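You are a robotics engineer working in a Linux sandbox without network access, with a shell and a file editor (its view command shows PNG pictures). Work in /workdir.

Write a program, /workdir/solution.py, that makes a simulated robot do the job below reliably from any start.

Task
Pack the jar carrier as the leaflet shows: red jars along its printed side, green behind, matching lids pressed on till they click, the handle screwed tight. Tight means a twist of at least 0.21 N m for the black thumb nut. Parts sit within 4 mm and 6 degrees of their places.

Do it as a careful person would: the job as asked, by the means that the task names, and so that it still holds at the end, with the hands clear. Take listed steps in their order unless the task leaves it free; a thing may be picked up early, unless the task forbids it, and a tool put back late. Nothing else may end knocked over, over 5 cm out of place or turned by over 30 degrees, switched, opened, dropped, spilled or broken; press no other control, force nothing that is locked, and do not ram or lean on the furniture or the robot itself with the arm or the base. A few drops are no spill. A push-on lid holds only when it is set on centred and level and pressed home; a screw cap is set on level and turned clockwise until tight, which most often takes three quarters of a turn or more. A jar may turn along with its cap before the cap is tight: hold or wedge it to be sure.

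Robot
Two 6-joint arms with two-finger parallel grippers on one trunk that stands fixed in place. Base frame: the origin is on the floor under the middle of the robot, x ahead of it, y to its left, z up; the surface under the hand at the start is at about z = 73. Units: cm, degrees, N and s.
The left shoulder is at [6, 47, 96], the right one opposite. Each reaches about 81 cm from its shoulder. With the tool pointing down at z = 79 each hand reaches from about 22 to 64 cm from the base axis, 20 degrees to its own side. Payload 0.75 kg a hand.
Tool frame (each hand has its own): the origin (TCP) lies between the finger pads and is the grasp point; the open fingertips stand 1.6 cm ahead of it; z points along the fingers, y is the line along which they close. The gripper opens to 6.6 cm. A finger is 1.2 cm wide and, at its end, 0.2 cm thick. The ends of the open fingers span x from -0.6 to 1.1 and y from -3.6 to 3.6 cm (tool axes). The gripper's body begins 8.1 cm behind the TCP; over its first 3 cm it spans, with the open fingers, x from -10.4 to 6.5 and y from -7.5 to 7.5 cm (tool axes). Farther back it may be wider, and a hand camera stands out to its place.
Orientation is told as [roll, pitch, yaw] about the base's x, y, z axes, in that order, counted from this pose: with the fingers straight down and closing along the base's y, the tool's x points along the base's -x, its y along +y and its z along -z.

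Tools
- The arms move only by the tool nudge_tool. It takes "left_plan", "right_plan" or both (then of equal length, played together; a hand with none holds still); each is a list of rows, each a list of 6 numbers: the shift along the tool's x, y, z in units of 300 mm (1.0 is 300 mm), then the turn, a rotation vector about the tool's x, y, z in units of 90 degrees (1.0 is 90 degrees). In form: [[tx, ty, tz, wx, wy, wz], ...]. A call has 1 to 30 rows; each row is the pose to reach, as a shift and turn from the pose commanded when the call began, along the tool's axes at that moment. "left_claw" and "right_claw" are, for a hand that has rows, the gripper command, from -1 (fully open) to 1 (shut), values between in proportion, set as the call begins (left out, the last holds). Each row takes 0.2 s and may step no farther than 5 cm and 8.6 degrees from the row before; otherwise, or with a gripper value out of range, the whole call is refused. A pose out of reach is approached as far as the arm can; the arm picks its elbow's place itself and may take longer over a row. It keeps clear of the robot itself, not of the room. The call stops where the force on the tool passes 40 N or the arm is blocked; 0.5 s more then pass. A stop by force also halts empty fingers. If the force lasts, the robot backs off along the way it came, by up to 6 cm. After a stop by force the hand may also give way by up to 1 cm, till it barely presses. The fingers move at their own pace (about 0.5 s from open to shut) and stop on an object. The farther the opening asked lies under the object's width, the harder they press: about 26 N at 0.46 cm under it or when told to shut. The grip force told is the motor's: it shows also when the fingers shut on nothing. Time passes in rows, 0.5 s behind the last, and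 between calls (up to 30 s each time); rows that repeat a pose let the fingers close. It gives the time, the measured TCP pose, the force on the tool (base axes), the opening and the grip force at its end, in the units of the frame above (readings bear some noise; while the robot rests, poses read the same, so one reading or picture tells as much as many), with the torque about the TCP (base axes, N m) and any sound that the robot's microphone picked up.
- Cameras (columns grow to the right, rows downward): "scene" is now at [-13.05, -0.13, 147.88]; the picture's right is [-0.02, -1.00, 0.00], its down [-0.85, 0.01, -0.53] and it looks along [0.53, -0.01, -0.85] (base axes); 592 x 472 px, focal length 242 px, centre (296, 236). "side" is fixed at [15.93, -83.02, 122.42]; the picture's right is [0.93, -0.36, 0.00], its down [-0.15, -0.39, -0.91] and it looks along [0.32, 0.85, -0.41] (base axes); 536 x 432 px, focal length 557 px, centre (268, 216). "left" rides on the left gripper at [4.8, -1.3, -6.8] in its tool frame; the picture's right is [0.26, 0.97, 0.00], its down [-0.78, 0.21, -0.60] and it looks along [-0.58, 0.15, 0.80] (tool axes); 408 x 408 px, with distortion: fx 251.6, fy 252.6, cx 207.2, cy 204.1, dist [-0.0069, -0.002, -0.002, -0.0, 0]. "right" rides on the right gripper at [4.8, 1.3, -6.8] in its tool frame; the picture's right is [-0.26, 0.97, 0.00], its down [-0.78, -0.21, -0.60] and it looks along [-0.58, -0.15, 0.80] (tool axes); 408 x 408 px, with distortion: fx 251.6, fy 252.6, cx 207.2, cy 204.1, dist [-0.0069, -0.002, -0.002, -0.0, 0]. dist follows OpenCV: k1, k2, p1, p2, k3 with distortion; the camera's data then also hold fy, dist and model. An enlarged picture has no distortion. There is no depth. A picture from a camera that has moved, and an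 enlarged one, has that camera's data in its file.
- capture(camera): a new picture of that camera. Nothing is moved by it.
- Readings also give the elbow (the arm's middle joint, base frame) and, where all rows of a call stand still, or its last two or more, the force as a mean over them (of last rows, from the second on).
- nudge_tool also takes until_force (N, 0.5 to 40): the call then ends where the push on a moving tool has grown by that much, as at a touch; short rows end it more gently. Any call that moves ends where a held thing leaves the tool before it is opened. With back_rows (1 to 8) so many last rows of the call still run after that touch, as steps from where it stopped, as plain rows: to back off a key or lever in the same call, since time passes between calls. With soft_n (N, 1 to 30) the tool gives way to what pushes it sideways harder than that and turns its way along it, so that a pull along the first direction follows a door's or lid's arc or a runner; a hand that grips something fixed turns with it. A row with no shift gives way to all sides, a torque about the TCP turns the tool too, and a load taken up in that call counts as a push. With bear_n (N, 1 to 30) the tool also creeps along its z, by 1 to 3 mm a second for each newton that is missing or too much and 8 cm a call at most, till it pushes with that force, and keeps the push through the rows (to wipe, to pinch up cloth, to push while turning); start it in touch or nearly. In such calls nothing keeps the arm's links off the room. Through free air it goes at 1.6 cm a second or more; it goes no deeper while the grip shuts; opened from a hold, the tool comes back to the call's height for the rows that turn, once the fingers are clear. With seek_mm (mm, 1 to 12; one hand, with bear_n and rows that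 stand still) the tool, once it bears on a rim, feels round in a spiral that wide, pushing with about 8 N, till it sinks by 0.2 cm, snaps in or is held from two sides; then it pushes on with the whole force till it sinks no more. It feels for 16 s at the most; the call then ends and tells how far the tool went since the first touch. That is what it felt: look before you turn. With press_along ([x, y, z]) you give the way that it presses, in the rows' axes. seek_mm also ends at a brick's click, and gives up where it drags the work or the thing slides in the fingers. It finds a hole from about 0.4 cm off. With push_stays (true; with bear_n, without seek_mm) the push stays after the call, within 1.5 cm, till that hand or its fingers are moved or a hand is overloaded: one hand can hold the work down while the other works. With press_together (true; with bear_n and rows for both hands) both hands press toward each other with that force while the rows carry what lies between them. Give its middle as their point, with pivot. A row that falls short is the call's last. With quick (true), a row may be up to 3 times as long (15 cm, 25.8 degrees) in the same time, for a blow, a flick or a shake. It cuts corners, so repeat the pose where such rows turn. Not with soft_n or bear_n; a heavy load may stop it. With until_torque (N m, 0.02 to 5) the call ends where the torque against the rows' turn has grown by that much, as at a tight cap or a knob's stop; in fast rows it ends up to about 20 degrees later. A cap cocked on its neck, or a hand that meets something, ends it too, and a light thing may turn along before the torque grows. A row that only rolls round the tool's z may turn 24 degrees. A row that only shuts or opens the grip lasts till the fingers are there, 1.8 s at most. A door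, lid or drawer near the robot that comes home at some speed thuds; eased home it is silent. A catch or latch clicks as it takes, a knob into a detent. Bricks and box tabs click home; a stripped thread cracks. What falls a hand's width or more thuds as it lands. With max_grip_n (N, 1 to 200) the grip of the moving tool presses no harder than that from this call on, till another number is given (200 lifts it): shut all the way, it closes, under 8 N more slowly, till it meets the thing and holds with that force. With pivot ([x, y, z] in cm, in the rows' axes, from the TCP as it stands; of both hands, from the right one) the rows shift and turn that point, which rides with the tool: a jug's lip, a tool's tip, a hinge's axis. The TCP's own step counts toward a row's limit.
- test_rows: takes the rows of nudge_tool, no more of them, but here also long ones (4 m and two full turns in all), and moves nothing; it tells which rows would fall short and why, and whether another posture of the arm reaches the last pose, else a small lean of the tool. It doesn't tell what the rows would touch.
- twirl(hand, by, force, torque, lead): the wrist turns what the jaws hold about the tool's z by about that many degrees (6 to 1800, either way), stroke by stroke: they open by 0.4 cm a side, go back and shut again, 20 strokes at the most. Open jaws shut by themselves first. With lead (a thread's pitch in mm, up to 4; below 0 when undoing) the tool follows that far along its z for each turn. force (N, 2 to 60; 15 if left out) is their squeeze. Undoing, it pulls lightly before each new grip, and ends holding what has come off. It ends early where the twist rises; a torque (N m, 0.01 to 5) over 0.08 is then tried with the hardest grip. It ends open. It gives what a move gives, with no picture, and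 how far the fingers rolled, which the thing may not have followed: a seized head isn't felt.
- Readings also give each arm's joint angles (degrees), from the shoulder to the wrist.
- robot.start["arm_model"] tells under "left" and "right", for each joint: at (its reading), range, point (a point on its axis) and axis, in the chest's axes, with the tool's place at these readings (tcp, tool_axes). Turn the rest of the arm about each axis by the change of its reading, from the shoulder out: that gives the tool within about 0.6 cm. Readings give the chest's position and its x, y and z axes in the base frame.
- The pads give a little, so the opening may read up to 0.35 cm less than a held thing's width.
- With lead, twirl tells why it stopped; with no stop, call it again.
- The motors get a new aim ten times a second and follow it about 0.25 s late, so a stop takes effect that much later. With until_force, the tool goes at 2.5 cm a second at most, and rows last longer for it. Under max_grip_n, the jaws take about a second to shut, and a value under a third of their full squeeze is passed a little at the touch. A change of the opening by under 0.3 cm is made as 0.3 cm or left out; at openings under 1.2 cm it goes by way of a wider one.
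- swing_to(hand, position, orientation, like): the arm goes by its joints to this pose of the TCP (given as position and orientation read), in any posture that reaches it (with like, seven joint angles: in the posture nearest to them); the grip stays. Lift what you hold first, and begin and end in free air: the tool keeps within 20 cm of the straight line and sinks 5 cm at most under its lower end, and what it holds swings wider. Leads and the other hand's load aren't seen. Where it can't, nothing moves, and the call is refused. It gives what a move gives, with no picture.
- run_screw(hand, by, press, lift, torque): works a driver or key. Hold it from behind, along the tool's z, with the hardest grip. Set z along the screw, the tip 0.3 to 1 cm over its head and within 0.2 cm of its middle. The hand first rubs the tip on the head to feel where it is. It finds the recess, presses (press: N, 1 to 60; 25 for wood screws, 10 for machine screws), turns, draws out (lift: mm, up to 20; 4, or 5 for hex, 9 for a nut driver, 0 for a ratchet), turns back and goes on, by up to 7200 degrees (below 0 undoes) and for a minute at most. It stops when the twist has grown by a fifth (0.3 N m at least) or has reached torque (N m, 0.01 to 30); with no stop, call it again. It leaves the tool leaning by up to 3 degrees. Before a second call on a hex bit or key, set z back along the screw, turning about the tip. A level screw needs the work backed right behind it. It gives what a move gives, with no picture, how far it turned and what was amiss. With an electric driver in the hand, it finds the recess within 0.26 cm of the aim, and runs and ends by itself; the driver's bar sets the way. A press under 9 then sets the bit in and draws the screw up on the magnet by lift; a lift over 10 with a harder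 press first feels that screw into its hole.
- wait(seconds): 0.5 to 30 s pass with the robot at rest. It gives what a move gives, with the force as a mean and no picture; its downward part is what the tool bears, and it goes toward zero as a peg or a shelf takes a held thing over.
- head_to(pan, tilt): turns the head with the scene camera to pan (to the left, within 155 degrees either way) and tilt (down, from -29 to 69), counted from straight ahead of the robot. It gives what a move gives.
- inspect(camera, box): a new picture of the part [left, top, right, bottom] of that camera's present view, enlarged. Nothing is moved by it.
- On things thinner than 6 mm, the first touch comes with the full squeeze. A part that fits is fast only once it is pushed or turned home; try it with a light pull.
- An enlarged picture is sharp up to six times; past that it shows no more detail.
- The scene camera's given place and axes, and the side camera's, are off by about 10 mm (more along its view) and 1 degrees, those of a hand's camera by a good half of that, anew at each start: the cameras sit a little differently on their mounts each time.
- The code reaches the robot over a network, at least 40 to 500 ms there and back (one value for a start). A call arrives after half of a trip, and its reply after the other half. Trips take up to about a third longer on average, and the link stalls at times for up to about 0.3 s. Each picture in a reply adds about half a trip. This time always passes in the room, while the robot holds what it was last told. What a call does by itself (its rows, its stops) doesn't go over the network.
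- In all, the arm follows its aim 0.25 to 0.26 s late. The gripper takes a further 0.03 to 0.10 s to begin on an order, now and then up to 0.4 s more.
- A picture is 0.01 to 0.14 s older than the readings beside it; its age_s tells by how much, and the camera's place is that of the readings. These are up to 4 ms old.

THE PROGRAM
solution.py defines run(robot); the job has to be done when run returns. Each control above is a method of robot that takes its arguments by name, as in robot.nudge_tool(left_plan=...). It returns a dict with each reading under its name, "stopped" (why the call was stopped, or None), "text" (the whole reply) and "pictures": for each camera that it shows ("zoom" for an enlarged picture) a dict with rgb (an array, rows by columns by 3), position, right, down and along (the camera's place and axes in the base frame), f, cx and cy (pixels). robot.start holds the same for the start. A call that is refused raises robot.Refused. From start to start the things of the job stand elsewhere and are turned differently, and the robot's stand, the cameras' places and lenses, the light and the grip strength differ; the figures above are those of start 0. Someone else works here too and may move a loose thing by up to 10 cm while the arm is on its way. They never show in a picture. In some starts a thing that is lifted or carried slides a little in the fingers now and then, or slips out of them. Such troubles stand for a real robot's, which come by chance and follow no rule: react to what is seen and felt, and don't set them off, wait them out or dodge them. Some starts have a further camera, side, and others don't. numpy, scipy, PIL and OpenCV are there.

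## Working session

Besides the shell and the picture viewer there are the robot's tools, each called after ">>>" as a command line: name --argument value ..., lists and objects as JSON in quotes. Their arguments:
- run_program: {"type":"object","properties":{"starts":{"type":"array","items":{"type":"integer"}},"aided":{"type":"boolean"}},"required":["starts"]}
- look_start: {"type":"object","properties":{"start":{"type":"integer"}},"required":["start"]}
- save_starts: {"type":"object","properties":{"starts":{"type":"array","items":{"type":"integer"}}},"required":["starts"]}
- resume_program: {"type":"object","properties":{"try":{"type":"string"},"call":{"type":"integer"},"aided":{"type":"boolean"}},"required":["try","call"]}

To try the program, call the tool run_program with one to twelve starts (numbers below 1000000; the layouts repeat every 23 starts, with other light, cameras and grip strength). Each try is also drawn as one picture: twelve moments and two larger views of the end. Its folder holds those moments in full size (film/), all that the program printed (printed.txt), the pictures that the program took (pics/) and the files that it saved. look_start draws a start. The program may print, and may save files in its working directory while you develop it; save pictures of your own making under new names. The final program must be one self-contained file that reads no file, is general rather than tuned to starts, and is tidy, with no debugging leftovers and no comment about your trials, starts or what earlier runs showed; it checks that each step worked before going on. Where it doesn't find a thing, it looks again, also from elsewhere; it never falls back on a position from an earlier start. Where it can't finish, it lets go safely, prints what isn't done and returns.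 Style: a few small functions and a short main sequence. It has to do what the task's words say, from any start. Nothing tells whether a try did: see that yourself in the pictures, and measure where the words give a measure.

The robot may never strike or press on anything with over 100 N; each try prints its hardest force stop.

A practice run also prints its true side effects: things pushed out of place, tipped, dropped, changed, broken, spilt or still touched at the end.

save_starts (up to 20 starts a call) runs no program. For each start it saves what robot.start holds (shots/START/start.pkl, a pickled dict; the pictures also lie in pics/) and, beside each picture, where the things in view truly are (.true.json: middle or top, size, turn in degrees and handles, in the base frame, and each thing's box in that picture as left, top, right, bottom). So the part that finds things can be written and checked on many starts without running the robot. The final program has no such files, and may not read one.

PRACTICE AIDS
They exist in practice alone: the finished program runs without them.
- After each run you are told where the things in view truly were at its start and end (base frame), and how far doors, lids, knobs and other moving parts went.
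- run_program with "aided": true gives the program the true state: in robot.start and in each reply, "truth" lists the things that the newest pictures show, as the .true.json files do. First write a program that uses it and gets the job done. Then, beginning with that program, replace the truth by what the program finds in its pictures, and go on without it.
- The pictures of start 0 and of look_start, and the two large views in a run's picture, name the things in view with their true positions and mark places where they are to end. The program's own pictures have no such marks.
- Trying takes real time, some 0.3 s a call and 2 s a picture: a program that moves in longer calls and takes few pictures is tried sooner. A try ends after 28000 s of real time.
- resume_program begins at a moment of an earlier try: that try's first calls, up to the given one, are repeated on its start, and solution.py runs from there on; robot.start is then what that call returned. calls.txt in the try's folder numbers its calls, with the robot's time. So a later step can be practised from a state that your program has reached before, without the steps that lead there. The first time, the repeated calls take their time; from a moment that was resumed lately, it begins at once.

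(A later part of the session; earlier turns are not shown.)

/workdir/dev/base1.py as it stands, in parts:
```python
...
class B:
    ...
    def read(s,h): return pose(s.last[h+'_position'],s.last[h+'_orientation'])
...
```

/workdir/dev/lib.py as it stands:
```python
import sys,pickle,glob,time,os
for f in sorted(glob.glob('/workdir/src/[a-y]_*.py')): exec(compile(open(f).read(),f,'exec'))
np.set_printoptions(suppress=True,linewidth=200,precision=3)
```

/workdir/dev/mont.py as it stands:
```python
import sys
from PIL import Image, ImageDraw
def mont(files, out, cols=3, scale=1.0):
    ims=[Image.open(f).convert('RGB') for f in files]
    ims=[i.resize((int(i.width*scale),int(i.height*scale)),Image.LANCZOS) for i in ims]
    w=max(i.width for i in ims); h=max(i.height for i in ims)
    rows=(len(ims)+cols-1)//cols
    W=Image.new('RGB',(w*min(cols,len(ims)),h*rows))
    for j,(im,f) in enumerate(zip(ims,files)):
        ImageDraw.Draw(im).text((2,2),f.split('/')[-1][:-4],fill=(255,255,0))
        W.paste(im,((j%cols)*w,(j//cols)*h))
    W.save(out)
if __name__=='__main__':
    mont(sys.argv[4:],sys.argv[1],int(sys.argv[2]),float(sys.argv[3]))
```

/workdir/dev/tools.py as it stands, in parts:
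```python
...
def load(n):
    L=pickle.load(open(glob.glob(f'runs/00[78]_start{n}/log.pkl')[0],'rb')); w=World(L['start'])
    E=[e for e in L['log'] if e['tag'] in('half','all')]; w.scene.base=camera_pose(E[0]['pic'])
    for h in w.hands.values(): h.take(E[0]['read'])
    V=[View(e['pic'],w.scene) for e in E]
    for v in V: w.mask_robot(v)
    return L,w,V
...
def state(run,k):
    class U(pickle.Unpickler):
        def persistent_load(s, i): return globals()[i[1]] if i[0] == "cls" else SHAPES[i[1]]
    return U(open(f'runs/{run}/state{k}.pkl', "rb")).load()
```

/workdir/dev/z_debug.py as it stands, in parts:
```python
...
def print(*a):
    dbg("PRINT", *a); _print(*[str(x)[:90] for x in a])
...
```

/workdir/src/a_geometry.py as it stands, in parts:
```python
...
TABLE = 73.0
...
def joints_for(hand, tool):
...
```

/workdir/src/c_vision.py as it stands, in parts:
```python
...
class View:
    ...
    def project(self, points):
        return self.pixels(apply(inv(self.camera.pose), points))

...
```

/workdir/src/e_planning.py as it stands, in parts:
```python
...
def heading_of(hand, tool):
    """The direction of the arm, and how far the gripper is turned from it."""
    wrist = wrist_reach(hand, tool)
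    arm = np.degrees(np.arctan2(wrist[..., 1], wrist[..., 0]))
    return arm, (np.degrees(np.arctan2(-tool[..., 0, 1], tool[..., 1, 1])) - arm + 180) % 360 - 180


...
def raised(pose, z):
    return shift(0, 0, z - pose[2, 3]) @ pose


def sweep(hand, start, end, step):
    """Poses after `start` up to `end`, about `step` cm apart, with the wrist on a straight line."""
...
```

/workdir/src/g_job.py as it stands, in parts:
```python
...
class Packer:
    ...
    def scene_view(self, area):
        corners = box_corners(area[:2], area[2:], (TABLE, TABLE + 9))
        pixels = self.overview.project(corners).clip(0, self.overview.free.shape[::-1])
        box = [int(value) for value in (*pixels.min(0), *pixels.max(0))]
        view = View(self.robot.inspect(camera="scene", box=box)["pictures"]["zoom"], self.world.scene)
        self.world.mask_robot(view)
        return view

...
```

```bash
cd /workdir; ls runs/020_start5 | grep -v "^o[0-9]" | head -40 | tr '\n' ' '; echo; grep -n "PRINT" runs/020_start5/log.txt | cut -c1-120; awk '/STEP 10/{f=1} f' runs/020_start5/log.txt | cut -c1-200 | head -32
```

```text
calls.txt film film.png log.txt moves.pkl pics printed.txt solution.py state0.pkl state1.pkl state10.pkl state2.pkl state3.pkl state4.pkl state5.pkl state6.pkl state7.pkl state8.pkl state9.pkl 
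11:  12   29.0 PRINT Looking again: the red lid is not where it was
57:  51  115.5 PRINT Looking again: the nut did not stay where it was put
372: 293  544.8 PRINT Looking again: the red jar is off its place
480: 364  658.8 PRINT Looking again: the fingers did not close on the green lid
501: 381  683.3 PRINT Looking again: the fingers did not close on the green lid
524: 400  711.8 PRINT Looking again: the fingers did not close on the green lid
543: 415  735.3 PRINT Looking again: the fingers did not close on the green lid
566: 434  764.5 PRINT Looking again: the fingers did not close on the green lid
589: 453  792.9 PRINT Looking again: the fingers did not close on the green lid
590: 453  792.9 PRINT Giving up: the green lid could not be packed
595: 456  799.5 PRINT Not done: green lid, green lid, red lid, red lid, red lid, handle, nut, nut
596: 456  799.5 PRINT calls 456 sim 799.5 real 1478
 357  646.9 STEP 10 green lid
 357  646.9 PICK green lid right at [ 66.73 -10.96] cost 7.2 lean 33 tcp [-0.42  0.    1.93]
 358  652.0  move r [2, 5, 3] to [ 66.36 -11.17  78.  ] lean 33 err [ 0.31 -0.42  0.33] 0.4 dq [-0.45  0.18 -1.09  0.17  1.1  -0.15] F [-5.9, -4.3, 1.2] w 6.6
 359  652.0   look#162 scene mean 0.92 n8 green lid 0.95 d[0.01 0.01 0.  ] 
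 360  652.0   look#163 right mean 0.90 n1  
 361  655.1  move r [2, 4] to [ 66.36 -11.18  76.4 ] lean 33 err [-0.03  0.09  0.36] 0.4 dq [ 0.06 -0.67  0.77  0.06 -0.39  0.22] F [-2.5, -2.0, 1.6] w 6.6
 362  655.1   look#164 right mean 0.76 n1 green lid 0.76 d[ 0.05  0.01 -0.  ] 
 363  657.1    TEXT nudge_tool right hand out of reach, approached as far as the arm can: row 4 (row 4: joint 2 at its end (1 is at the shoulder); short by 0.5 cm and 0.0 degrees)
 363  657.1  move r [1, 4] to [ 66.39 -11.17  74.93] lean 33 err [-0.06  0.13  1.58] 0.6 dq [ 0.08 -2.57  2.34  0.17 -0.33 -0.31] F [-2.0, -0.2, 1.3] w 6.6
 364  658.8  grip r (0,) w 0.0 f 24.8 F [-2.4, -0.3, 3.0]
 364  658.8 PRINT Looking again: the fingers did not close on the green lid
 364  658.8 CLEAR_HANDS
 365  660.2  grip r (1.0,) w 0.99 f 0.1 F [-2.3, -0.9, 2.0]
 366  661.9  move r [4] to [ 66.38 -11.09  79.32] lean 34 err [-0.23 -0.18  0.65] 0.1 dq [-0.02 -1.78  2.3  -0.07 -0.43  0.11] F [7.5, 3.9, -2.5] w 0.99
 367  665.4  move r [13] to [ 30. -38. 100.] lean 40 err [ 0.03 -0.25  1.55] 1.3 dq [-0.48 -1.58 -2.04 -1.16  2.08  1.43] F [2.2, 0.4, 1.2] w 0.99
 367  665.4 FIND_THINGS
 370  665.4   look#165 scene mean 0.95 n19 red jar 0.89 d[-0.    0.02  0.  ]; red jar 0.90 d[-0.    0.    0.01]; green jar 0.95 d[-0.01  0.01  0.  ] 
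 370  665.4   look#166 scene mean 0.95 n19 red jar 0.88 d[-0.  0.  0.]; red jar 0.90 d[-0.01 -0.    0.01]; green jar 0.97 d[-0.  0.  0.] 
 370  665.4 SURVEY lacking []
 370  665.4 PICK green lid right at [ 66.71 -11.05] cost 7.4 lean 33 tcp [-0.42  0.    1.93]
 371  671.5  move r [13] to [ 66.34 -11.26  78.  ] lean 33 err [-0.71  0.14 -0.16] 1.0 dq [ 0.31 -1.45  3.03  0.44 -0.91 -0.62] F [-6.6, -4.5, 1.2] w 6.6
 372  671.5   look#167 scene mean 0.92 n9 green lid -1.00 d[-0.  0.  0.] 
 373  671.5   look#168 right mean 0.85 n1 green lid 0.85 d[-0.02 -0.03  0.04] 
 374  674.5  move r [2, 3] to [ 66.33 -11.26  76.4 ] lean 33 err [-0.49  0.06  0.22] 0.7 dq [ 0.3  -1.31  2.01 -0.26 -0.07  0.09] F [-6.7, -3.8, 2.0] w 6.6
 375  674.5   look#169 right mean 0.93 n2 green lid 0.90 d[ 0.   -0.02 -0.02] 
 376  676.9  move r [2, 2] to [ 66.33 -11.27  76.4 ] lean 33 err [-0.08  0.35  0.75] 0.6 dq [ 0.22 -0.86  0.42  0.28  0.01 -0.25] F [1.2, 0.6, 1.2] w 6.6
 377  676.9   look#170 right mean 0.78 n1 green lid 0.78 d[ 0.02 -0.    0.02] 
 378  679.0  move r [1, 2] to [ 66.34 -11.26  76.4 ] lean 33 err [-0.14  0.    0.45] 0.2 dq [ 0.04 -0.96  1.05  0.06  0.    0.09] F [-6.2, -3.7, 1.0] w 6.6
 379  679.0   look#171 right mean 0.82 n1 green lid 0.82 d[ 0.02 -0.    0.02] 
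 380  681.6  move r [1, 4] to [ 66.35 -11.27  74.94] lean 33 err [0.11 0.11 1.22] 0.8 dq [-0.01 -1.72  1.41  0.22 -0.49 -0.14] F [-6.5, -3.4, 2.2] w 6.6
 381  683.3  grip r (0,) w 0.0 f 21.6 F [-6.6, -3.5, 2.0]
 381  683.3 PRINT Looking again: the fingers did not close on the green lid
```

```bash
cd /workdir && sed -n 72,122p src/a_geometry.py; python3 - <<'E'
import pickle,glob
s=pickle.load(open(sorted(glob.glob('shots/*/start.pkl'))[0],'rb'))
for j in s['arm_model']['right']['joints'] if 'joints' in s['arm_model']['right'] else s['arm_model']['right']: print(j)
E
grep -h "out of reach" runs/020_*/log.txt | sed 's/.*(row [0-9]*: //' | cut -c1-60 | sed 's/short by.*//' | sort | uniq -c; grep -c "out of reach" runs/020_*/log.txt
```

```text
def apply(pose, points):
    """Moves points by one pose, or by each of a stack of poses."""
    moved = np.asarray(points) @ np.swapaxes(pose[..., :3, :3], -1, -2)
    return moved + (pose[:3, 3] if pose.ndim == 2 else pose[..., None, :3, 3])


def spread(cm, degrees):
    """The covariance of a small twist with these deviations along and about the axes."""
    return np.diag(np.r_[np.broadcast_to(cm, 3), np.radians(np.broadcast_to(degrees, 3))] ** 2)


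# ---------------------------------------------------------------- arm kinematics

UPPER_ARM, FOREARM, WRIST = 30.594, 30.0, 20.0
JOINT_AXES = "zyyxyx"
LINKS = (0, UPPER_ARM, FOREARM, 0, 0, WRIST)
DOWN = turn("y", 180)


def shoulder(hand):
    return np.array([6.0, 47.0 * SIDE[hand], 96.0])


def tool_at(position, orientation):
    return frame(position, Rotation.from_euler("xyz", orientation, degrees=True).as_matrix()) @ DOWN


def joint_frames(hand, joints):
    """The frame of each joint, and last that of the tool."""
    pose, frames = frame(shoulder(hand)), []
    for axis, angle, link in zip(JOINT_AXES, joints, LINKS):
        frames.append(pose @ turn(axis, angle))
        pose = frames[-1] @ shift(link)
    return frames + [pose @ turn("y", 90)]


def wrist_reach(hand, tool):
    """From the shoulder to the wrist's centre, for one tool pose or a stack of them."""
    return tool[..., :3, 3] - WRIST * tool[..., :3, 2] - shoulder(hand)


def joints_for(hand, tool):
    wrist = wrist_reach(hand, tool)
    length = norm(wrist)
    elbow = np.arccos(np.clip((length ** 2 - UPPER_ARM ** 2 - FOREARM ** 2) / (2 * UPPER_ARM * FOREARM), -1, 1))
    lift = np.arcsin(wrist[2] / length) + np.arctan2(FOREARM * np.sin(elbow), UPPER_ARM + FOREARM * np.cos(elbow))
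    arm = np.degrees([np.arctan2(wrist[1], wrist[0]), -lift, elbow])
    rest = turn("y", -arm[1] - arm[2]) @ turn("z", -arm[0]) @ tool @ turn("y", -90)
    return np.r_[arm, Rotation.from_matrix(rest[:3, :3]).as_euler("XYX", degrees=True)]

at
range
point
axis
slides
tcp
tool_axes
      3 joint 2 at its end (1 is at the shoulder); 
      1 joint 4, 6 at its end (1 is at the shoulder); 
      3 the arm can't take that pose from this posture; 
runs/020_start11/log.txt:0
runs/020_start12/log.txt:1
runs/020_start13/log.txt:1
runs/020_start14/log.txt:0
runs/020_start15/log.txt:0
runs/020_start2/log.txt:0
runs/020_start3/log.txt:0
runs/020_start4/log.txt:0
runs/020_start5/log.txt:1
runs/020_start6/log.txt:4
runs/020_start7/log.txt:0
runs/020_start8/log.txt:0
```

```bash
cd /workdir && python3 - <<'E'
import pickle,glob,numpy as np
np.set_printoptions(suppress=True,precision=2,linewidth=200)
s=pickle.load(open(sorted(glob.glob('shots/*/start.pkl'))[0],'rb'))
for h in ('left','right'): print(s['arm_model'][h]['at'], s['arm_model'][h]['range'])
def moves(r):
    f=open(f'runs/{r}/moves.pkl','rb'); M=[]
    while True:
        try: M.append(pickle.load(f))
        except EOFError: return M
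for m in moves('020_start5'):
    if 358<=m['call']<=381: print(m['call'],m['by'],m['qc'],m['q'],m['qr'],m['bias'])
E
grep -B3 -A1 "out of reach" runs/020_start{12,13,6}/log.txt | cut -c16-260
```

```text
[50.31, 8.54, 0.0, 84.74, 0.16, 87.89, 50.17] [[-175.0, 175.0], [-104.0, 70.0], [0.0, 0.0], [2.0, 178.0], [-175.0, 175.0], [-105.0, 126.0], [-175.0, 175.0]]
[41.98, 13.55, 0.0, 87.04, 0.03, 80.65, 41.71] [[-175.0, 175.0], [-104.0, 70.0], [0.0, 0.0], [2.0, 178.0], [-175.0, 175.0], [-105.0, 126.0], [-175.0, 175.0]]
358 move [ 31.21 -10.34  20.37  -0.93  44.26  -1.51] [31.1  -9.35 20.51 -0.71 45.49 -1.93] [31.1, 69.5, 0.0, 31.7, -0.8, 45.5, -1.9] [-0.12 -0.09 -0.19  0.05 -0.08  0.03]
361 move [31.9  -8.86 20.87 -0.77 42.49 -1.48] [31.59 -8.62 22.25 -0.81 42.53 -1.57] [31.6, 70.3, 0.0, 33.1, -0.9, 42.8, -1.5] [ 0.15 -0.19  0.41 -0.   -0.38  0.07]
363 move [31.42 -6.47 19.26 -0.85 41.71 -2.01] [31.61 -8.53 22.67 -0.77 41.7  -2.07] [31.6, 70.6, 0.0, 33.3, -0.8, 42.0, -2.1] [ 0.11  0.21 -0.05 -0.02 -0.26  0.  ]
364 grip [31.42 -6.47 19.26 -0.85 41.71 -2.01] [31.54 -8.3  22.85 -0.33 41.1  -2.37] [31.6, 70.7, 0.0, 33.7, -0.4, 41.3, -2.3] [ 0.11  0.21 -0.05 -0.02 -0.26  0.  ]
365 grip [31.42 -6.47 19.26 -0.85 41.71 -2.01] [31.56 -8.3  22.89 -0.8  41.05 -1.99] [31.5, 70.6, 0.0, 33.8, -0.9, 41.3, -2.0] [ 0.11  0.21 -0.05 -0.02 -0.26  0.  ]
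366 move [ 31.46 -13.64  23.27  -0.7   43.48  -2.26] [ 31.55 -13.47  25.94  -0.85  43.27  -1.91] [31.6, 65.5, 0.0, 36.7, -0.9, 43.5, -2.0] [ 0.11  0.21 -0.05 -0.02 -0.26  0.  ]
367 move [  -6.17 -110.23  126.67   42.28   62.23  -89.35] [  -6.55 -111.11  125.51   41.22   64.39  -87.64] [-6.5, -32.4, 0.0, 136.8, 41.2, 64.3, -87.6] [ 0.12  0.81 -0.65  0.   -0.14 -0.03]
371 move [32.14 -9.49 21.37 -0.71 43.61 -1.87] [ 31.82 -11.42  25.47  -0.47  43.09  -2.42] [31.8, 67.5, 0.0, 36.5, -0.5, 43.3, -2.5] [ 0.41  1.2  -0.05  0.3  -0.44 -0.33]
374 move [31.51 -7.98 20.81 -0.88 42.17 -1.67] [31.81 -9.77 24.49 -1.22 42.31 -1.69] [31.8, 69.1, 0.0, 35.5, -1.2, 42.5, -1.8] [ 0.22  1.2  -0.65  0.17 -0.16 -0.14]
376 move [31.33 -8.05 20.41 -0.65 42.02 -2.19] [31.73 -9.37 23.07 -0.72 42.24 -2.02] [31.7, 69.5, 0.0, 34.1, -0.8, 42.4, -2.0] [ 0.04  1.2  -1.25  0.25 -0.14 -0.17]
378 move [31.18 -8.   20.04 -0.92 42.09 -1.64] [31.54 -9.44 23.59 -0.92 42.29 -1.71] [31.5, 69.5, 0.0, 34.5, -1.0, 42.5, -1.7] [-0.09  1.2  -1.48  0.16 -0.15 -0.09]
380 move [31.14 -6.15 18.54 -0.72 41.12 -2.18] [31.47 -8.35 23.05 -0.74 40.84 -1.94] [31.4, 70.5, 0.0, 34.0, -0.7, 41.0, -2.0] [-0.12  1.2  -2.08  0.14 -0.15 -0.12]
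381 grip [31.14 -6.15 18.54 -0.72 41.12 -2.18] [31.42 -8.2  22.76 -0.44 40.78 -2.28] [31.4, 70.7, 0.0, 33.8, -0.5, 40.8, -2.3] [-0.12  1.2  -2.08  0.14 -0.15 -0.12]
2/log.txt- 347  684.6   look#164 right mean 0.80 n1  
2/log.txt- 348  688.3  move r [1, 3] to [ 70.28 -28.5   76.4 ] lean 38 err [-0.    0.03 -0.01] 0.4 dq [-0.09  0.01 -0.15  0.57  0.03 -0.34] F [-4.1, -2.7, 1.1] w 6.6
2/log.txt- 349  688.3   look#165 right mean 0.33 n1 green lid 0.33 d[0. 0. 0.] LOW green lid:0.33
2/log.txt: 350  691.5    TEXT nudge_tool right hand out of reach, approached as far as the arm can: row 5 (row 5: joint 2 at its end (1 is at the shoulder); short by 0.5 cm and 0.0 degrees)
2/log.txt- 350  691.5  move r [1, 3] to [ 70.28 -28.5   74.9 ] lean 38 err [-0.04  0.09  0.76] 0.7 dq [ 0.04 -1.79  2.27 -0.35 -0.98  0.8 ] F [-2.2, -2.5, 0.6] w 6.6

3/log.txt- 396  642.1   look#181 right mean 0.94 n1 green lid 0.94 d[-0.01  0.02  0.14] 
3/log.txt- 397  644.5  move r [1, 3] to [ 70.76 -22.06  76.4 ] lean 43 err [-0.01  0.05  0.3 ] 0.7 dq [-0.09 -0.91  1.27  0.1  -0.85  0.39] F [-2.7, -1.8, 1.3] w 6.6
3/log.txt- 398  644.5   look#182 right mean 0.93 n1 green lid 0.93 d[-0.   -0.03 -0.01] 
3/log.txt: 399  646.3    TEXT nudge_tool right hand out of reach, approached as far as the arm can: row 4 (row 4: joint 2 at its end (1 is at the shoulder); short by 0.5 cm and 0.0 degrees)
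3/log.txt- 399  646.3  move r [1, 4] to [ 70.75 -22.09  74.85] lean 43 err [-0.14  0.21  1.25] 0.8 dq [ 0.12 -2.64  3.07 -0.33 -0.99  0.9 ] F [2.8, 2.0, -0.9] w 6.6

/log.txt- 362  636.9  move r [14, 2] to [ 69.58 -34.63  74.97] lean 37 err [-0.61  0.48  0.06] 2.2 dq [ 0.8  -0.57  0.99 -0.48  0.89 -0.92] F [-9.8, -2.1, 18.4] w 5.06
/log.txt- 363  638.1  press r 3 err [-0.55  0.46 -0.12] 2.1 dq [ 0.7  -0.38  0.97 -0.44  0.48 -0.87] F [-6.1, -0.5, 18.8] T [-0.45, 0.33, -0.08] w 5.08
/log.txt- 363  638.1 RELEASE
/log.txt: 364  640.4    TEXT nudge_tool right hand out of reach, approached as far as the arm can: row 1 (row 1: the arm can't take that pose from this posture; short by 0.0 cm and 4.0 degrees)
/log.txt- 364  640.4  grip r (6.08,) w 6.09 f 0.0 F [-2.3, -0.9, 0.2]

/log.txt- 371  647.9   look#175 scene mean 0.87 n18 red jar 0.85 d[ 1.82 -0.15  0.02]; red jar 0.80 d[ 0.62 -0.15  0.03]; green jar 0.84 d[-0.03 -0.    0.03] 
/log.txt- 371  647.9 SURVEY lacking []
/log.txt- 371  647.9 PICK green lid right at [ 67.96 -35.84] cost 5.6 lean 38 tcp [-0.5  0.   1.9]
/log.txt: 372  655.4    TEXT nudge_tool right hand out of reach, approached as far as the arm can: row 13 (row 13: the arm can't take that pose from this posture; short by 1.5 cm and 4.0 degrees)
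/log.txt- 372  655.4  move r [13] to [ 67.6  -35.5   77.98] lean 38 err [-17.93  -1.19   7.32] 60.4 dq [  -7.66  -46.29   72.77  125.8   -55.31 -173.34] F [-2.6, -0.1, 2.6] w 6.57

/log.txt- 378  674.5   look#178 right mean 0.95 n4 green lid 1.00 d[-0.34 -0.21 -0.37] 
/log.txt- 378  674.5 PRINT Looking again: the green lid has shifted
/log.txt- 378  674.5 CLEAR_HANDS
/log.txt: 379  675.9    TEXT nudge_tool right hand out of reach, approached as far as the arm can: row 1 (row 1: the arm can't take that pose from this posture; short by 2.4 cm and 7.0 degrees)
/log.txt- 379  675.9  move r [7] to [ 30. -38. 100.] lean 40 err [ 20.32   2.32 -15.46] 44.6 dq [ 21.3   47.13 -13.68 123.68 -60.33 -83.73] F [1.2, 0.6, -0.2] w 6.57

/log.txt- 383  681.9    TEXT nudge_tool stops so far: 1, the hardest at 40 N | stopped in row 7 (right hand): the force on the tool passed its limit at 40 N (the readings are from after the stop); the commanded pose is now the measured one
/log.txt- 383  681.9 PRINT Looking again: stopped in row 7 (right hand): the force on the tool passed its limit at 40 N (the readings are from after the stop); the commanded pose is now the measured one
/log.txt- 383  681.9 CLEAR_HANDS
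/log.txt: 384  684.6    TEXT nudge_tool right hand out of reach, approached as far as the arm can: row 9 (row 9: joint 4, 6 at its end (1 is at the shoulder); short by 0.3 cm and 1.0 degrees) | stops so far: 1, the hardest at 40 N
/log.txt- 384  684.6  move r [3, 10] to [ 30. -38. 100.] lean 40 err [ 26.23  -4.48 -11.53] 57.4 dq [ 12.88  47.95 -25.87 -49.88 -54.48  93.93] F [2.7, 1.3, -1.2] w 6.57
```

```bash
cd /workdir && awk '$1>=305 && $1<=366' runs/020_start6/log.txt | cut -c1-215
```

```text
 305  531.2   look#143 scene mean 0.85 n14 green lid 0.94 d[-0.22 -0.05 -0.05] 
 306  531.2   look#144 right mean 0.77 n7  LOW green jar:0.48
 306  531.2    FAULTS [3.47 0.28 0.22 0.3  0.16 0.55 0.12 0.36 0.31 0.48]
 306  531.2 STEP 10 green lid
 306  531.2 PICK green lid right at [ 71.56 -27.34] cost 4.6 lean 33 tcp [-0.42  0.    1.93]
 308  542.0  move r [1, 17, 3] to [ 71.2  -27.55  78.  ] lean 33 err [ 0.03 -0.25  0.  ] 0.3 dq [-0.2  -0.1   0.19  0.   -0.06  0.08] F [-0.9, -0.6, 1.5] w 6.59
 309  542.0   look#145 scene mean 0.94 n5 green lid 0.96 d[-0.02 -0.02  0.  ] 
 310  542.0   look#146 right mean 0.89 n2  
 311  544.5  move r [1, 3] to [ 71.17 -27.59  76.4 ] lean 33 err [-0.05  0.11  0.07] 0.4 dq [ 0.18 -0.12  0.04 -0.48  0.09  0.23] F [-4.6, -1.2, 1.4] w 6.59
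 312  544.5   look#147 right mean 0.95 n2 green lid 0.94 d[-0.04 -0.01 -0.02] 
 313  546.8  move r [1, 3] to [ 71.14 -27.62  74.93] lean 33 err [-0.06  0.08 -0.1 ] 0.6 dq [ 0.06  0.31 -0.58 -0.1   0.7  -0.17] F [-6.9, -1.4, 2.4] w 6.59
 314  548.2  grip r (0,) w 5.08 f 29.7 F [-1.1, 0.0, 0.5]
 314  548.2 BRING green jar [0.   0.   5.75]
 315  553.8  move r [5, 15, 1] to [46.01 -0.39 85.1 ] lean 32 err [ 0.07 -0.07  0.16] 0.4 dq [-0.03 -0.26  0.15 -0.23 -0.1  -0.15] F [1.1, 0.1, 1.3] w 5.08
 316  553.8   look#148 scene mean 0.85 n14 green lid 1.00 d[-0.01  0.02 -0.02] tilt 0.3; green jar 0.79 d[-0.02  0.    0.  ] 
 317  553.8   look#149 right mean 0.86 n4 green jar 0.92 d[ 0.04  0.   -0.02] 
 317  553.8 FIT_LID green jar [0.   0.   5.75]
 318  557.0  move r [1, 4] to [45.99 -0.4  83.06] lean 32 err [-0.09  0.05 -0.13] 0.3 dq [ 0.05  0.24 -0.21  0.06  0.24 -0.05] F [0.5, -0.2, 0.5] w 5.08
 319  557.0   look#150 right mean 0.83 n4 green lid 0.85 d[-0.   -0.01  0.01] tilt 0.4; green jar 0.86 d[-0.01 -0.01  0.  ] 
 320  558.9  move r [4] to [45.99 -0.39 81.96] lean 33 err [-0.15  0.02 -0.16] 0.5 dq [ 0.12  0.22 -0.23 -0.23  0.39  0.32] F [-1.5, -1.8, 1.6] w 5.08
 321  560.3  press r 5 err [-0.06  0.07  0.1 ] 0.5 dq [-0.06 -0.01 -0.03  0.56  0.19 -0.53] F [-1.0, -0.8, 10.4] T [0.02, 0.02, -0.03] w 5.08
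 322  562.1    TEXT nudge_tool heard: snap
 322  562.1  press r 16 err [-0.05  0.07  0.  ] 0.2 dq [ 0.02  0.03  0.02  0.3  -0.03 -0.09] F [0.1, -0.1, 19.4] T [0.19, -0.12, -0.05] w 5.08
 323  564.3  press r 1.0 err [0.04 0.03 0.01] 0.2 dq [-0.01  0.01 -0.01  0.09 -0.13  0.11] F [0.2, -0.4, 5.6] T [-0.14, 0.0, 0.0] w 5.08
 323  564.3 CENTRE [3.3  0.   6.55] green jar
 324  564.3   look#151 right mean 0.89 n3 green lid 0.96 d[-0.    0.    0.01] tilt 0.6 
 324  564.3 RELEASE green jar
 325  566.5  grip r (6.08,) w 6.09 f 0.1 F [0.5, 1.4, 0.3]
 326  568.1  move r [4] to [46.02 -0.34 84.08] lean 33 err [-0.07 -0.11 -0.35] 0.2 dq [-0.04  0.09  0.5   0.17 -0.34 -0.25] F [-0.1, 0.2, -2.0] w 6.09
 327  568.1   look#152 scene mean 0.84 n14 green lid 0.93 d[-0.05  0.1  -0.03] 
 328  568.1   look#153 right mean 0.86 n5  
 328  568.1    FAULTS [3.49 0.28 0.21 0.29 0.22 0.53 0.12 0.34 0.23 0.47 0.3 ]
 328  568.1 STEP 11 green lid
 328  568.1 PICK green lid right at [ 69.95 -34.87] cost 5.8 lean 38 tcp [-0.5  0.   1.9]
 330  578.4  move r [1, 17, 3] to [ 69.6  -34.52  78.  ] lean 38 err [0.07 0.12 0.19] 0.4 dq [-0.03  0.08 -0.7   0.63  0.35 -0.51] F [-3.8, -2.1, 1.7] w 6.57
 331  578.4   look#154 scene mean 0.96 n4 green lid 0.90 d[-0.    0.01  0.  ] 
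 332  578.4   look#155 right mean 0.93 n1  
 333  580.8  move r [1, 3] to [ 69.59 -34.52  76.4 ] lean 38 err [-0.11  0.1  -0.06] 0.6 dq [-0.04 -0.37  0.63  0.6  -0.35 -0.12] F [-3.9, -1.7, 1.3] w 6.57
 334  580.8   look#156 right mean 0.90 n1 green lid 0.90 d[-0.02  0.03 -0.01] 
 335  582.9  move r [1, 3] to [ 69.58 -34.49  74.9 ] lean 38 err [0.1  0.09 0.5 ] 0.8 dq [ 0.01 -0.79  0.68 -0.03 -0.4   0.52] F [-0.3, -0.1, 0.8] w 6.57
 336  584.3  grip r (0,) w 5.08 f 29.5 F [4.6, 1.8, 4.3]
 336  584.3 BRING green jar [0.   0.   5.75]
 338  592.7  move r [6, 24, 2] to [46.56  5.98 85.67] lean 38 err [ 1.69 -0.23  2.89] 3.7 dq [-1.19 -1.75 -1.05  0.37 -0.57  0.19] F [4.5, -1.8, 13.1] w 5.08
 339  592.7   look#157 scene mean 0.84 n13 green lid 0.96 d[ 0.02 -0.02  0.06] tilt 2.6; green jar 0.81 d[-0.01  0.02  0.  ] 
 340  592.7   look#158 right mean 0.47 n2  LOW green jar:0.13
 340  592.7 FIT_LID green jar [0.   0.   5.75]
 341  597.7  move r [4, 10] to [46.55  6.   83.62] lean 38 err [ 2.03 -0.05  4.18] 4.6 dq [-1.32 -2.51 -1.71  0.39 -0.16  0.66] F [1.9, -5.5, 22.5] w 5.06
 342  597.7   look#159 right mean 0.40 n1 green lid 0.40 d[0. 0. 0.] tilt 3.8; green jar -1.00 d[0. 0. 0.] LOW green lid:0.40
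 342  597.7 PRINT Trying again: the green lid has shifted
 342  597.7 BRING green jar [0.   0.   5.75]
 343  600.0  move r [2] to [46.55  6.   85.62] lean 38 err [ 1.89 -0.4   1.81] 3.7 dq [-1.39 -0.83 -0.87  0.66 -1.2   0.56] F [6.3, 2.0, 16.8] w 5.06
 344  600.0   look#160 scene mean 0.51 n13 green lid 0.90 d[ 0.   -0.11  0.32] tilt 5.1; green jar 0.75 d[-0.55  0.31  0.  ] LOW red jar:0.36 red jar:0.41 green jar:0.46 red jar:0.41 carrier:0.44 green lid:0.33 gree
 345  600.0   look#161 right mean 0.40 n1 green jar -1.00 d[0. 0. 0.] LOW green lid:0.40
 346  603.2  move r [4] to [46.14  6.13 85.23] lean 46 err [ 1.82 -0.56  1.65] 3.4 dq [-1.47 -0.99 -0.35  1.08 -1.03  0.32] F [5.7, 0.9, 16.4] w 5.06
 347  603.2   look#162 scene mean 0.50 n13 green lid 0.86 d[-0.04  0.17  0.09] tilt 16.2; green jar 0.77 d[-0.77  0.42  0.01] LOW red jar:0.44 green jar:0.38 red jar:0.37 carrier:0.37 green lid:0.24 green lid:0.32 s
 348  603.2   look#163 right mean 0.72 n1 green jar -1.00 d[0. 0. 0.] 
 349  609.3  move r [2, 8, 3] to [45.07  6.93 85.29] lean 31 err [ 1.48 -0.54  2.63] 2.5 dq [-1.08 -1.94 -0.63 -1.01  0.42 -0.21] F [3.3, -5.1, 22.7] w 5.06
 350  609.3   look#164 scene mean 0.47 n12 green lid -1.00 d[0. 0. 0.] tilt 1.9; green jar 0.73 d[0. 0. 0.] LOW red jar:0.41 red jar:0.48 green jar:0.41 red jar:0.41 carrier:0.36 green lid:0.18 green lid:0.37 short 
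 351  609.3   look#165 right mean 0.23 n2 green lid 0.42 d[0. 0. 0.] tilt 2.1; green jar -1.00 d[0. 0. 0.] LOW green lid:0.42 handle:0.04
 351  609.3 FIT_LID green jar [0.   0.   5.75]
 352  614.8  move r [4, 9] to [45.07  6.93 83.29] lean 31 err [ 2.15 -0.71  3.92] 3.9 dq [-1.71 -3.15 -0.36 -0.62  0.09  0.28] F [1.7, -6.8, 28.8] w 5.06
 353  614.8   look#166 right mean 0.35 n1 green lid 0.35 d[0. 0. 0.] tilt 3.1; green jar -1.00 d[0. 0. 0.] LOW green lid:0.35
 353  614.8 PRINT Trying again: the green lid has shifted
 353  614.8 BRING green jar [0.   0.   5.75]
 354  618.7  move r [2, 1, 3] to [45.07  6.93 85.29] lean 31 err [ 1.33 -0.79  2.39] 1.9 dq [-1.2  -2.18  0.06 -0.54  0.58 -0.15] F [0.3, -9.5, 27.5] w 5.06
 355  618.7   look#167 scene mean 0.43 n12 green lid -1.00 d[0. 0. 0.] tilt 1.2; green jar 0.64 d[-0.72  0.16  0.01] LOW red jar:0.37 red jar:0.43 green jar:0.43 red jar:0.38 carrier:0.37 green jar:0.20 green lid:0.
 356  618.7   look#168 right mean 0.20 n2 green lid 0.36 d[0. 0. 0.] tilt 1.3; green jar -1.00 d[0. 0. 0.] LOW green lid:0.36 handle:0.04
 356  618.7 FIT_LID green jar [0.   0.   5.75]
 357  624.5  move r [5, 9] to [44.35  7.09 83.3 ] lean 31 err [ 2.51 -1.07  4.  ] 4.1 dq [-2.22 -3.45  0.02 -0.32  0.02  0.12] F [-0.4, -12.1, 31.2] w 5.06
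 358  624.5   look#169 right mean 0.36 n1 green lid 0.36 d[0. 0. 0.] tilt 3.1; green jar -1.00 d[0. 0. 0.] LOW green lid:0.36
 358  624.5 PRINT Looking again: the green lid has shifted
 358  624.5 CLEAR_HANDS
 358  624.5 PUT_BACK
 358  624.5 PUT_ON_TABLE [ 69.93 -34.85  73.  ]
 359  631.9  move r [19, 4] to [ 69.52 -34.64  77.01] lean 31 err [-1.51  0.34 -1.57] 3.2 dq [ 0.8  -0.65  4.03 -0.2  -0.08  0.32] F [-3.6, 0.6, 6.7] w 5.06
 360  631.9   look#170 scene mean 0.92 n4 green lid 0.75 d[-0.1   0.07  0.02] tilt 6.9 
 361  631.9   look#171 right mean 0.38 n1 green lid 0.38 d[0. 0. 0.] tilt 6.9 LOW green lid:0.38
 362  636.9  move r [14, 2] to [ 69.58 -34.63  74.97] lean 37 err [-0.61  0.48  0.06] 2.2 dq [ 0.8  -0.57  0.99 -0.48  0.89 -0.92] F [-9.8, -2.1, 18.4] w 5.06
 363  638.1  press r 3 err [-0.55  0.46 -0.12] 2.1 dq [ 0.7  -0.38  0.97 -0.44  0.48 -0.87] F [-6.1, -0.5, 18.8] T [-0.45, 0.33, -0.08] w 5.08
 363  638.1 RELEASE
 364  640.4    TEXT nudge_tool right hand out of reach, approached as far as the arm can: row 1 (row 1: the arm can't take that pose from this posture; short by 0.0 cm and 4.0 degrees)
 364  640.4  grip r (6.08,) w 6.09 f 0.0 F [-2.3, -0.9, 0.2]
 365  641.9  move r [4] to [ 68.96 -34.16  77.5 ] lean 36 err [-1.63 -0.59 -2.62] 1.9 dq [ 0.19 -0.84  7.68 -5.3  -5.04  5.27] F [5.0, 1.3, -2.1] w 6.09
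 366  641.9   look#172 scene mean 1.00 n3 green lid -1.00 d[-0.  0.  0.] 
```

```bash
cd /workdir && grep -n -A32 "def finger_corners" src/b_shapes.py; sed -n 1,68p dev/tools.py; grep -n "FAULTS\|INSPECT" runs/020_start6/log.txt | cut -c1-130 | head -14
```

```text
162:def finger_corners(width, side):
163-    return (FINGER + (0, width / 2, 0)) * (1, side, 1)
164-
165-
166-def box_corners(x, y, z):
167-    return np.array(list(itertools.product(x, y, z)), float)
168-
169-
170-def gripper_hulls(hand, width):
171-    """The corners of the gripper's convex parts in the tool's frame, the two fingers first."""
172-    camera_y = -1.3 * SIDE[hand]
173-    return [finger_corners(width, -1), finger_corners(width, 1),
174-            box_corners((-2.6, 2.8), (-width / 2 - 2.7, -width / 2 - 0.5), (-8.1, -4)),
175-            box_corners((-2.6, 2.8), (width / 2 + 0.5, width / 2 + 2.7), (-8.1, -4)),
176-            box_corners((-2.3, 2.3), (-7.6, 7.6), (-11.5, -8.1)),
177-            box_corners((-3.8, 3.8), (-4, 4), (-11.5, -8.1)),
178-            box_corners((3.8, 6.6), (camera_y - 1.1, camera_y + 1.1), (-9.4, -6.6)),
179-            box_corners((-10.5, -2.5), (-2.4, 2.4), (-14, -8.5)),
180-            box_corners((-3.3, 3.3), (-3.3, 3.3), (-23, -11.5))]
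181-
182-
183-LINK_HULL = box_corners((-4, 33), (-3.7, 3.7), (-3.7, 5))
184-
exec(open('dev/lib.py').read())
def overlay(view,w,scale=1):
    im=cv2.resize(view.rgb,None,fx=scale,fy=scale,interpolation=cv2.INTER_CUBIC); im[~cv2.resize(view.free.astype(np.uint8),None,fx=scale,fy=scale).astype(bool)]//=2
    for s in w.sights(view):
        for p in view.project(apply(s.node.pose,s.edges[:,:3])): cv2.circle(im,tuple(np.round(((p+.5)*scale-.5)*16).astype(int)),10,(0,255,255),-1,cv2.LINE_AA,4)
    return im
def errs(w,truth):
    T=np.array([t['centre'][:2] for t in truth]); K=[t['name'].split()[-1] for t in truth]
    P=np.array([t.pose[:2,3] for t in w.known()]); N=np.array([t.kind.split()[-1] for t in w.known()])
    off=np.zeros(2); c=K.index('carrier'); off=w.carrier.pose[:2,3]-T[c]
    I=[np.argmin(norm(P-t-off,axis=1)+100*(N!=k)) for t,k in zip(T,K)]
    D=P[I]-T; A=P[I]-P[I].mean(0); B=T-T.mean(0); a=np.arctan2((B[:,0]*A[:,1]-B[:,1]*A[:,0]).sum(),(A*B).sum())
    R=turn('z',np.degrees(a))[:2,:2]; res=A-B@R.T
    col=sum(w.known()[i].colour!={'smooth':'red','crunchy':'green','red':'red','green':'green'}.get(t['name'].split()[0],'') for i,t in zip(I,truth))
    return f"off {D.mean(0).round(1)} rot {np.degrees(a):.1f} worst {norm(res,axis=1).max():.2f} {K[norm(res,axis=1).argmax()]} col {col}"
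def load(n):
    L=pickle.load(open(glob.glob(f'runs/00[78]_start{n}/log.pkl')[0],'rb')); w=World(L['start'])
    E=[e for e in L['log'] if e['tag'] in('half','all')]; w.scene.base=camera_pose(E[0]['pic'])
    for h in w.hands.values(): h.take(E[0]['read'])
    V=[View(e['pic'],w.scene) for e in E]
    for v in V: w.mask_robot(v)
    return L,w,V
import json
class Fixed:
    def __init__(s,pose): s.pose=pose
def logged(run):
    """All looks of a run as (number, name, View, things, tools)."""
    pics=sorted(glob.glob(f'runs/{run}/pics/*.png'),key=lambda f:int(os.path.basename(f).split('_')[0]))
    pics=[p for p in pics if not os.path.basename(p).startswith('000_')]; out=[]
    for f in sorted(glob.glob(f'runs/{run}/o*.pkl')):
        d=pickle.load(open(f,'rb')); k=int(os.path.basename(f)[1:4]); name=f.split('_')[-1][:-4]
        if 'pic' not in d and k<4: continue
        p=pics[d.get('pic',k+2)]; pic=json.load(open(p[:-3]+'json')); pic['rgb']=cv2.imread(p)[...,::-1].copy()
        v=View(pic,Fixed(d['cam'])); v.path=p
        for n,(pose,width) in d['tools'].items():
            hulls=[apply(pose,c) for c in gripper_hulls(n,width)]
            v.free&=~v.cover(hulls[:4] if n==name else hulls,0.15 if n==name else 0.5)
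        out.append((k,name,v,d['things'],d['tools']))
    return out
def fit_dims(looks,kind,make,x0,prior=0.3,windows=(4,3,2,2)):
    """Fits the parameters of a shape to logged looks, with a small free twist per sight."""
    x=np.array(x0,float); w=World.__new__(World)
    for window in windows:
        shape=make(x); H=np.eye(len(x))/prior**2; g=(np.array(x0)-x)/prior**2; n=0; alts=[make(x+0.004*e) for e in np.eye(len(x))]
        for k,name,v,things,tools in looks:
            for i,(kd,pose,held) in enumerate(things):
                if kd!=kind: continue
                others=[(SHAPES[a],b) for j,(a,b,c) in enumerate(things) if j!=i]
                eye=apply(inv(pose),v.camera.pose[:3,3]); E=shape.outline(eye); shown=w.visible(v,apply(pose,E[:,:3]),others+[(shape,pose)])
                A=[a.outline(eye) for a in alts]
                if shown.sum()<25: continue
                s=Sight(v,None,E[shown]); pose=s.refine(pose,spread(0.1,0.5),(3,2))
                if s.support<0.55: continue
                rel=inv(v.camera.pose)@pose; seen,nm=v.trace(rel,E[shown]); px=v.pixels(seen); off,cl=v.nearest_edges(px,nm,window)
                D=[]
                for a in A:
                    if len(a)!=len(E): a=a[np.argmin(norm(E[:,None,:3]-a[None,:,:3],axis=2)+10*(1-np.abs(E[:,3:]@a[:,3:].T)),axis=1)]
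                    D.append(((v.pixels(apply(rel,a[shown,:3]))-px)*nm).sum(1)/0.004)
                D=np.array(D).T; D[np.abs(D)>200]=0
                T=np.array([((v.pixels(apply(rel@twist(1e-4*e),E[shown,:3]))-px)*nm).sum(1)/1e-4 for e in np.eye(6)]).T
                wt=cl/(1+(off/(0.3*window))**2); M=np.c_[D,T]; HH=(M*wt[:,None]).T@M; gg=(M*wt[:,None]).T@off; m=len(x)
                P=inv(HH[m:,m:]+inv(spread(0.1,0.5))); H+=HH[:m,:m]-HH[:m,m:]@P@HH[m:,:m]; g+=gg[:m]-HH[:m,m:]@P@gg[m:]; n+=1
        x=x+np.linalg.solve(H,g)
    return x,np.sqrt(np.diag(inv(H))),n
def state(run,k):
    class U(pickle.Unpickler):
        def persistent_load(s, i): return globals()[i[1]] if i[0] == "cls" else SHAPES[i[1]]
    return U(open(f'runs/{run}/state{k}.pkl', "rb")).load()
98:  86  163.9    FAULTS [0.28]
133: 114  219.5    FAULTS [0.33 0.29]
168: 137  260.6    FAULTS [0.31 0.29 0.33]
172: 139  266.4 INSPECT [] [0.36 0.3  0.38  inf  inf  inf  inf  inf  inf  inf  inf  inf  inf  inf  inf  inf  inf  inf]
201: 161  299.8    FAULTS [0.37 0.28 0.31 0.24]
227: 180  329.8    FAULTS [0.37 0.29 0.32 0.26 0.1 ]
258: 204  367.0    FAULTS [0.36 0.29 0.31 0.26 0.11 0.7 ]
289: 228  402.3    FAULTS [0.36 0.29 0.29 0.25 0.1  0.71 0.25]
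317: 249  434.3    FAULTS [0.36 0.29 0.28 0.26 0.11 0.71 0.2  0.51]
355: 271  469.4    FAULTS [0.37 0.3  0.28 0.26 0.12 0.56 0.19 0.54 0.31]
359: 273  476.7 INSPECT [] [3.75 0.25 0.23 0.25 0.09 0.57 0.18 0.56 0.35  inf  inf  inf  inf  inf  inf  inf  inf  inf]
403: 306  531.2    FAULTS [3.47 0.28 0.22 0.3  0.16 0.55 0.12 0.36 0.31 0.48]
432: 328  568.1    FAULTS [3.49 0.28 0.21 0.29 0.22 0.53 0.12 0.34 0.23 0.47 0.3 ]
```

View /workdir/runs/020_start6/o157_scene.jpg

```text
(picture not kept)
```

```bash
cd /workdir && ls runs/020_start6/film; python3 dev/mont.py /tmp/m.png 2 0.5 runs/020_start6/o001_scene.jpg runs/020_start6/o152_scene.jpg runs/020_start6/o154_scene.jpg runs/020_start6/o155_right.jpg; ls runs/020_start6/pics | head -12
```

```text
00_0s.png
01_29s.png
02_73s.png
03_104s.png
04_154s.png
05_197s.png
06_274s.png
07_343s.png
08_477s.png
09_591s.png
10_788s.png
11_872s.png
000_left.json
000_left.png
000_right.json
000_right.png
000_scene.json
000_scene.png
000_side.json
000_side.png
005_scene.json
005_scene.png
006_zoom.json
006_zoom.png
```

View /workdir/runs/020_start6/film.png

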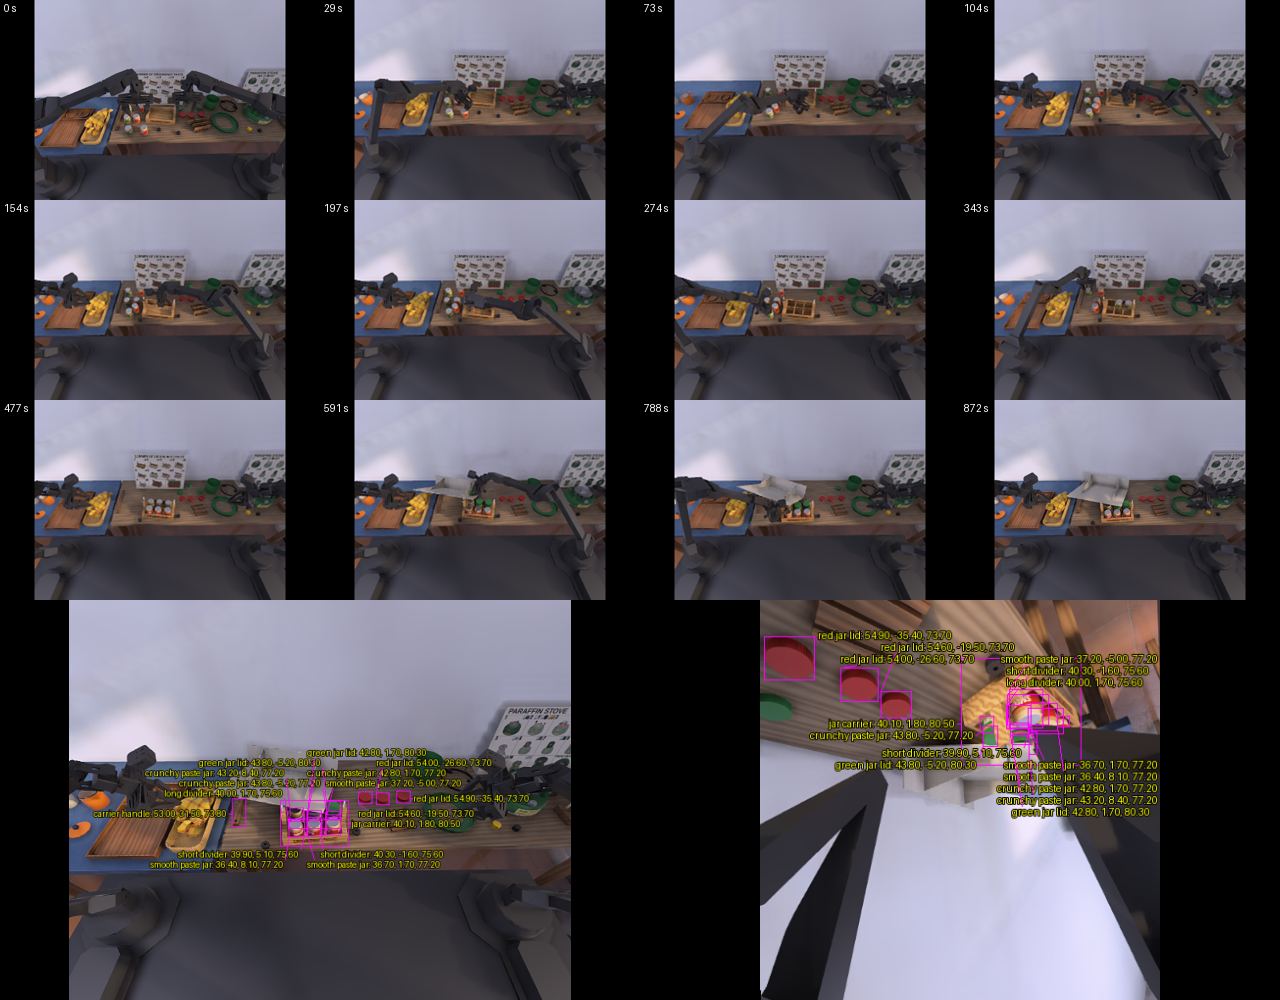

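```bash
cd /workdir && cat > /tmp/a.py <<'E'
exec(open('dev/tools.py').read())
np.set_printoptions(suppress=True,precision=1,linewidth=200)
a=pickle.load(open('runs/020_start6/o156_right.pkl','rb')); b=pickle.load(open('runs/020_start6/o157_scene.pkl','rb'))
A=a['tools']['right'][0]; B=b['tools']['right'][0]
print(heading_of('right',A),heading_of('right',B))
for p in sweep('right',raised(A,85.6),raised(B,85.6),2.5)[::2]: print(p[:3,3],np.round(sum(heading_of('right',p))),joints_for('right',p))
st=state('020_start6',11); v=st['overview']; w=st['world']
im=cv2.resize(v.rgb,None,fx=3,fy=3,interpolation=cv2.INTER_CUBIC)
for x in range(30,90,10):
    for y in range(-60,61,10):
        p=v.project(np.array([x,y,TABLE])); cv2.circle(im,tuple(((p+.5)*3).astype(int)),2,(255,255,0),-1)
        if y in(0,): cv2.putText(im,str(x),tuple(((p+.5)*3).astype(int)),0,0.4,(0,255,255))
cv2.imwrite('/tmp/m.png',im[330:900,300:1500,::-1])
E
python3 /tmp/a.py
```

```text
(np.float64(21.051649009802635), np.float64(-65.92105952994817)) (np.float64(45.00136580707159), np.float64(35.931764839304776))
[ 69.7 -32.7  85.6] -39.0 [ 22.  -19.2  28.1 -35.8  65.6  72.1]
[ 69.7 -29.2  85.6] -28.0 [ 24.  -21.3  32.2 -34.5  58.8  65.4]
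[ 69.4 -25.5  85.6] -18.0 [ 26.  -22.8  35.5 -32.4  52.6  57.9]
[ 68.7 -21.6  85.6] -7.0 [ 28.1 -24.1  38.  -29.1  46.9  49.2]
[ 67.5 -17.7  85.6] 4.0 [ 30.1 -25.   40.  -24.3  42.   39.1]
[ 65.9 -13.7  85.6] 15.0 [ 32.2 -25.7  41.5 -17.9  38.   27.3]
[63.8 -9.8 85.6] 26.0 [ 34.4 -26.2  42.5  -9.7  35.1  13.9]
[61.4 -6.1 85.6] 37.0 [ 36.5 -26.5  43.2  -0.1  33.7  -0.8]
[58.5 -2.6 85.6] 48.0 [ 38.6 -26.5  43.4   9.8  33.9 -16. ]
[55.4  0.6 85.6] 59.0 [ 40.8 -26.4  43.2  19.   35.8 -30.4]
[51.9  3.4 85.6] 70.0 [ 42.9 -26.   42.7  26.8  39.  -43.3]
[48.3  5.7 85.6] 81.0 [ 45.  -25.4  41.7  32.7  43.3 -54.4]
```

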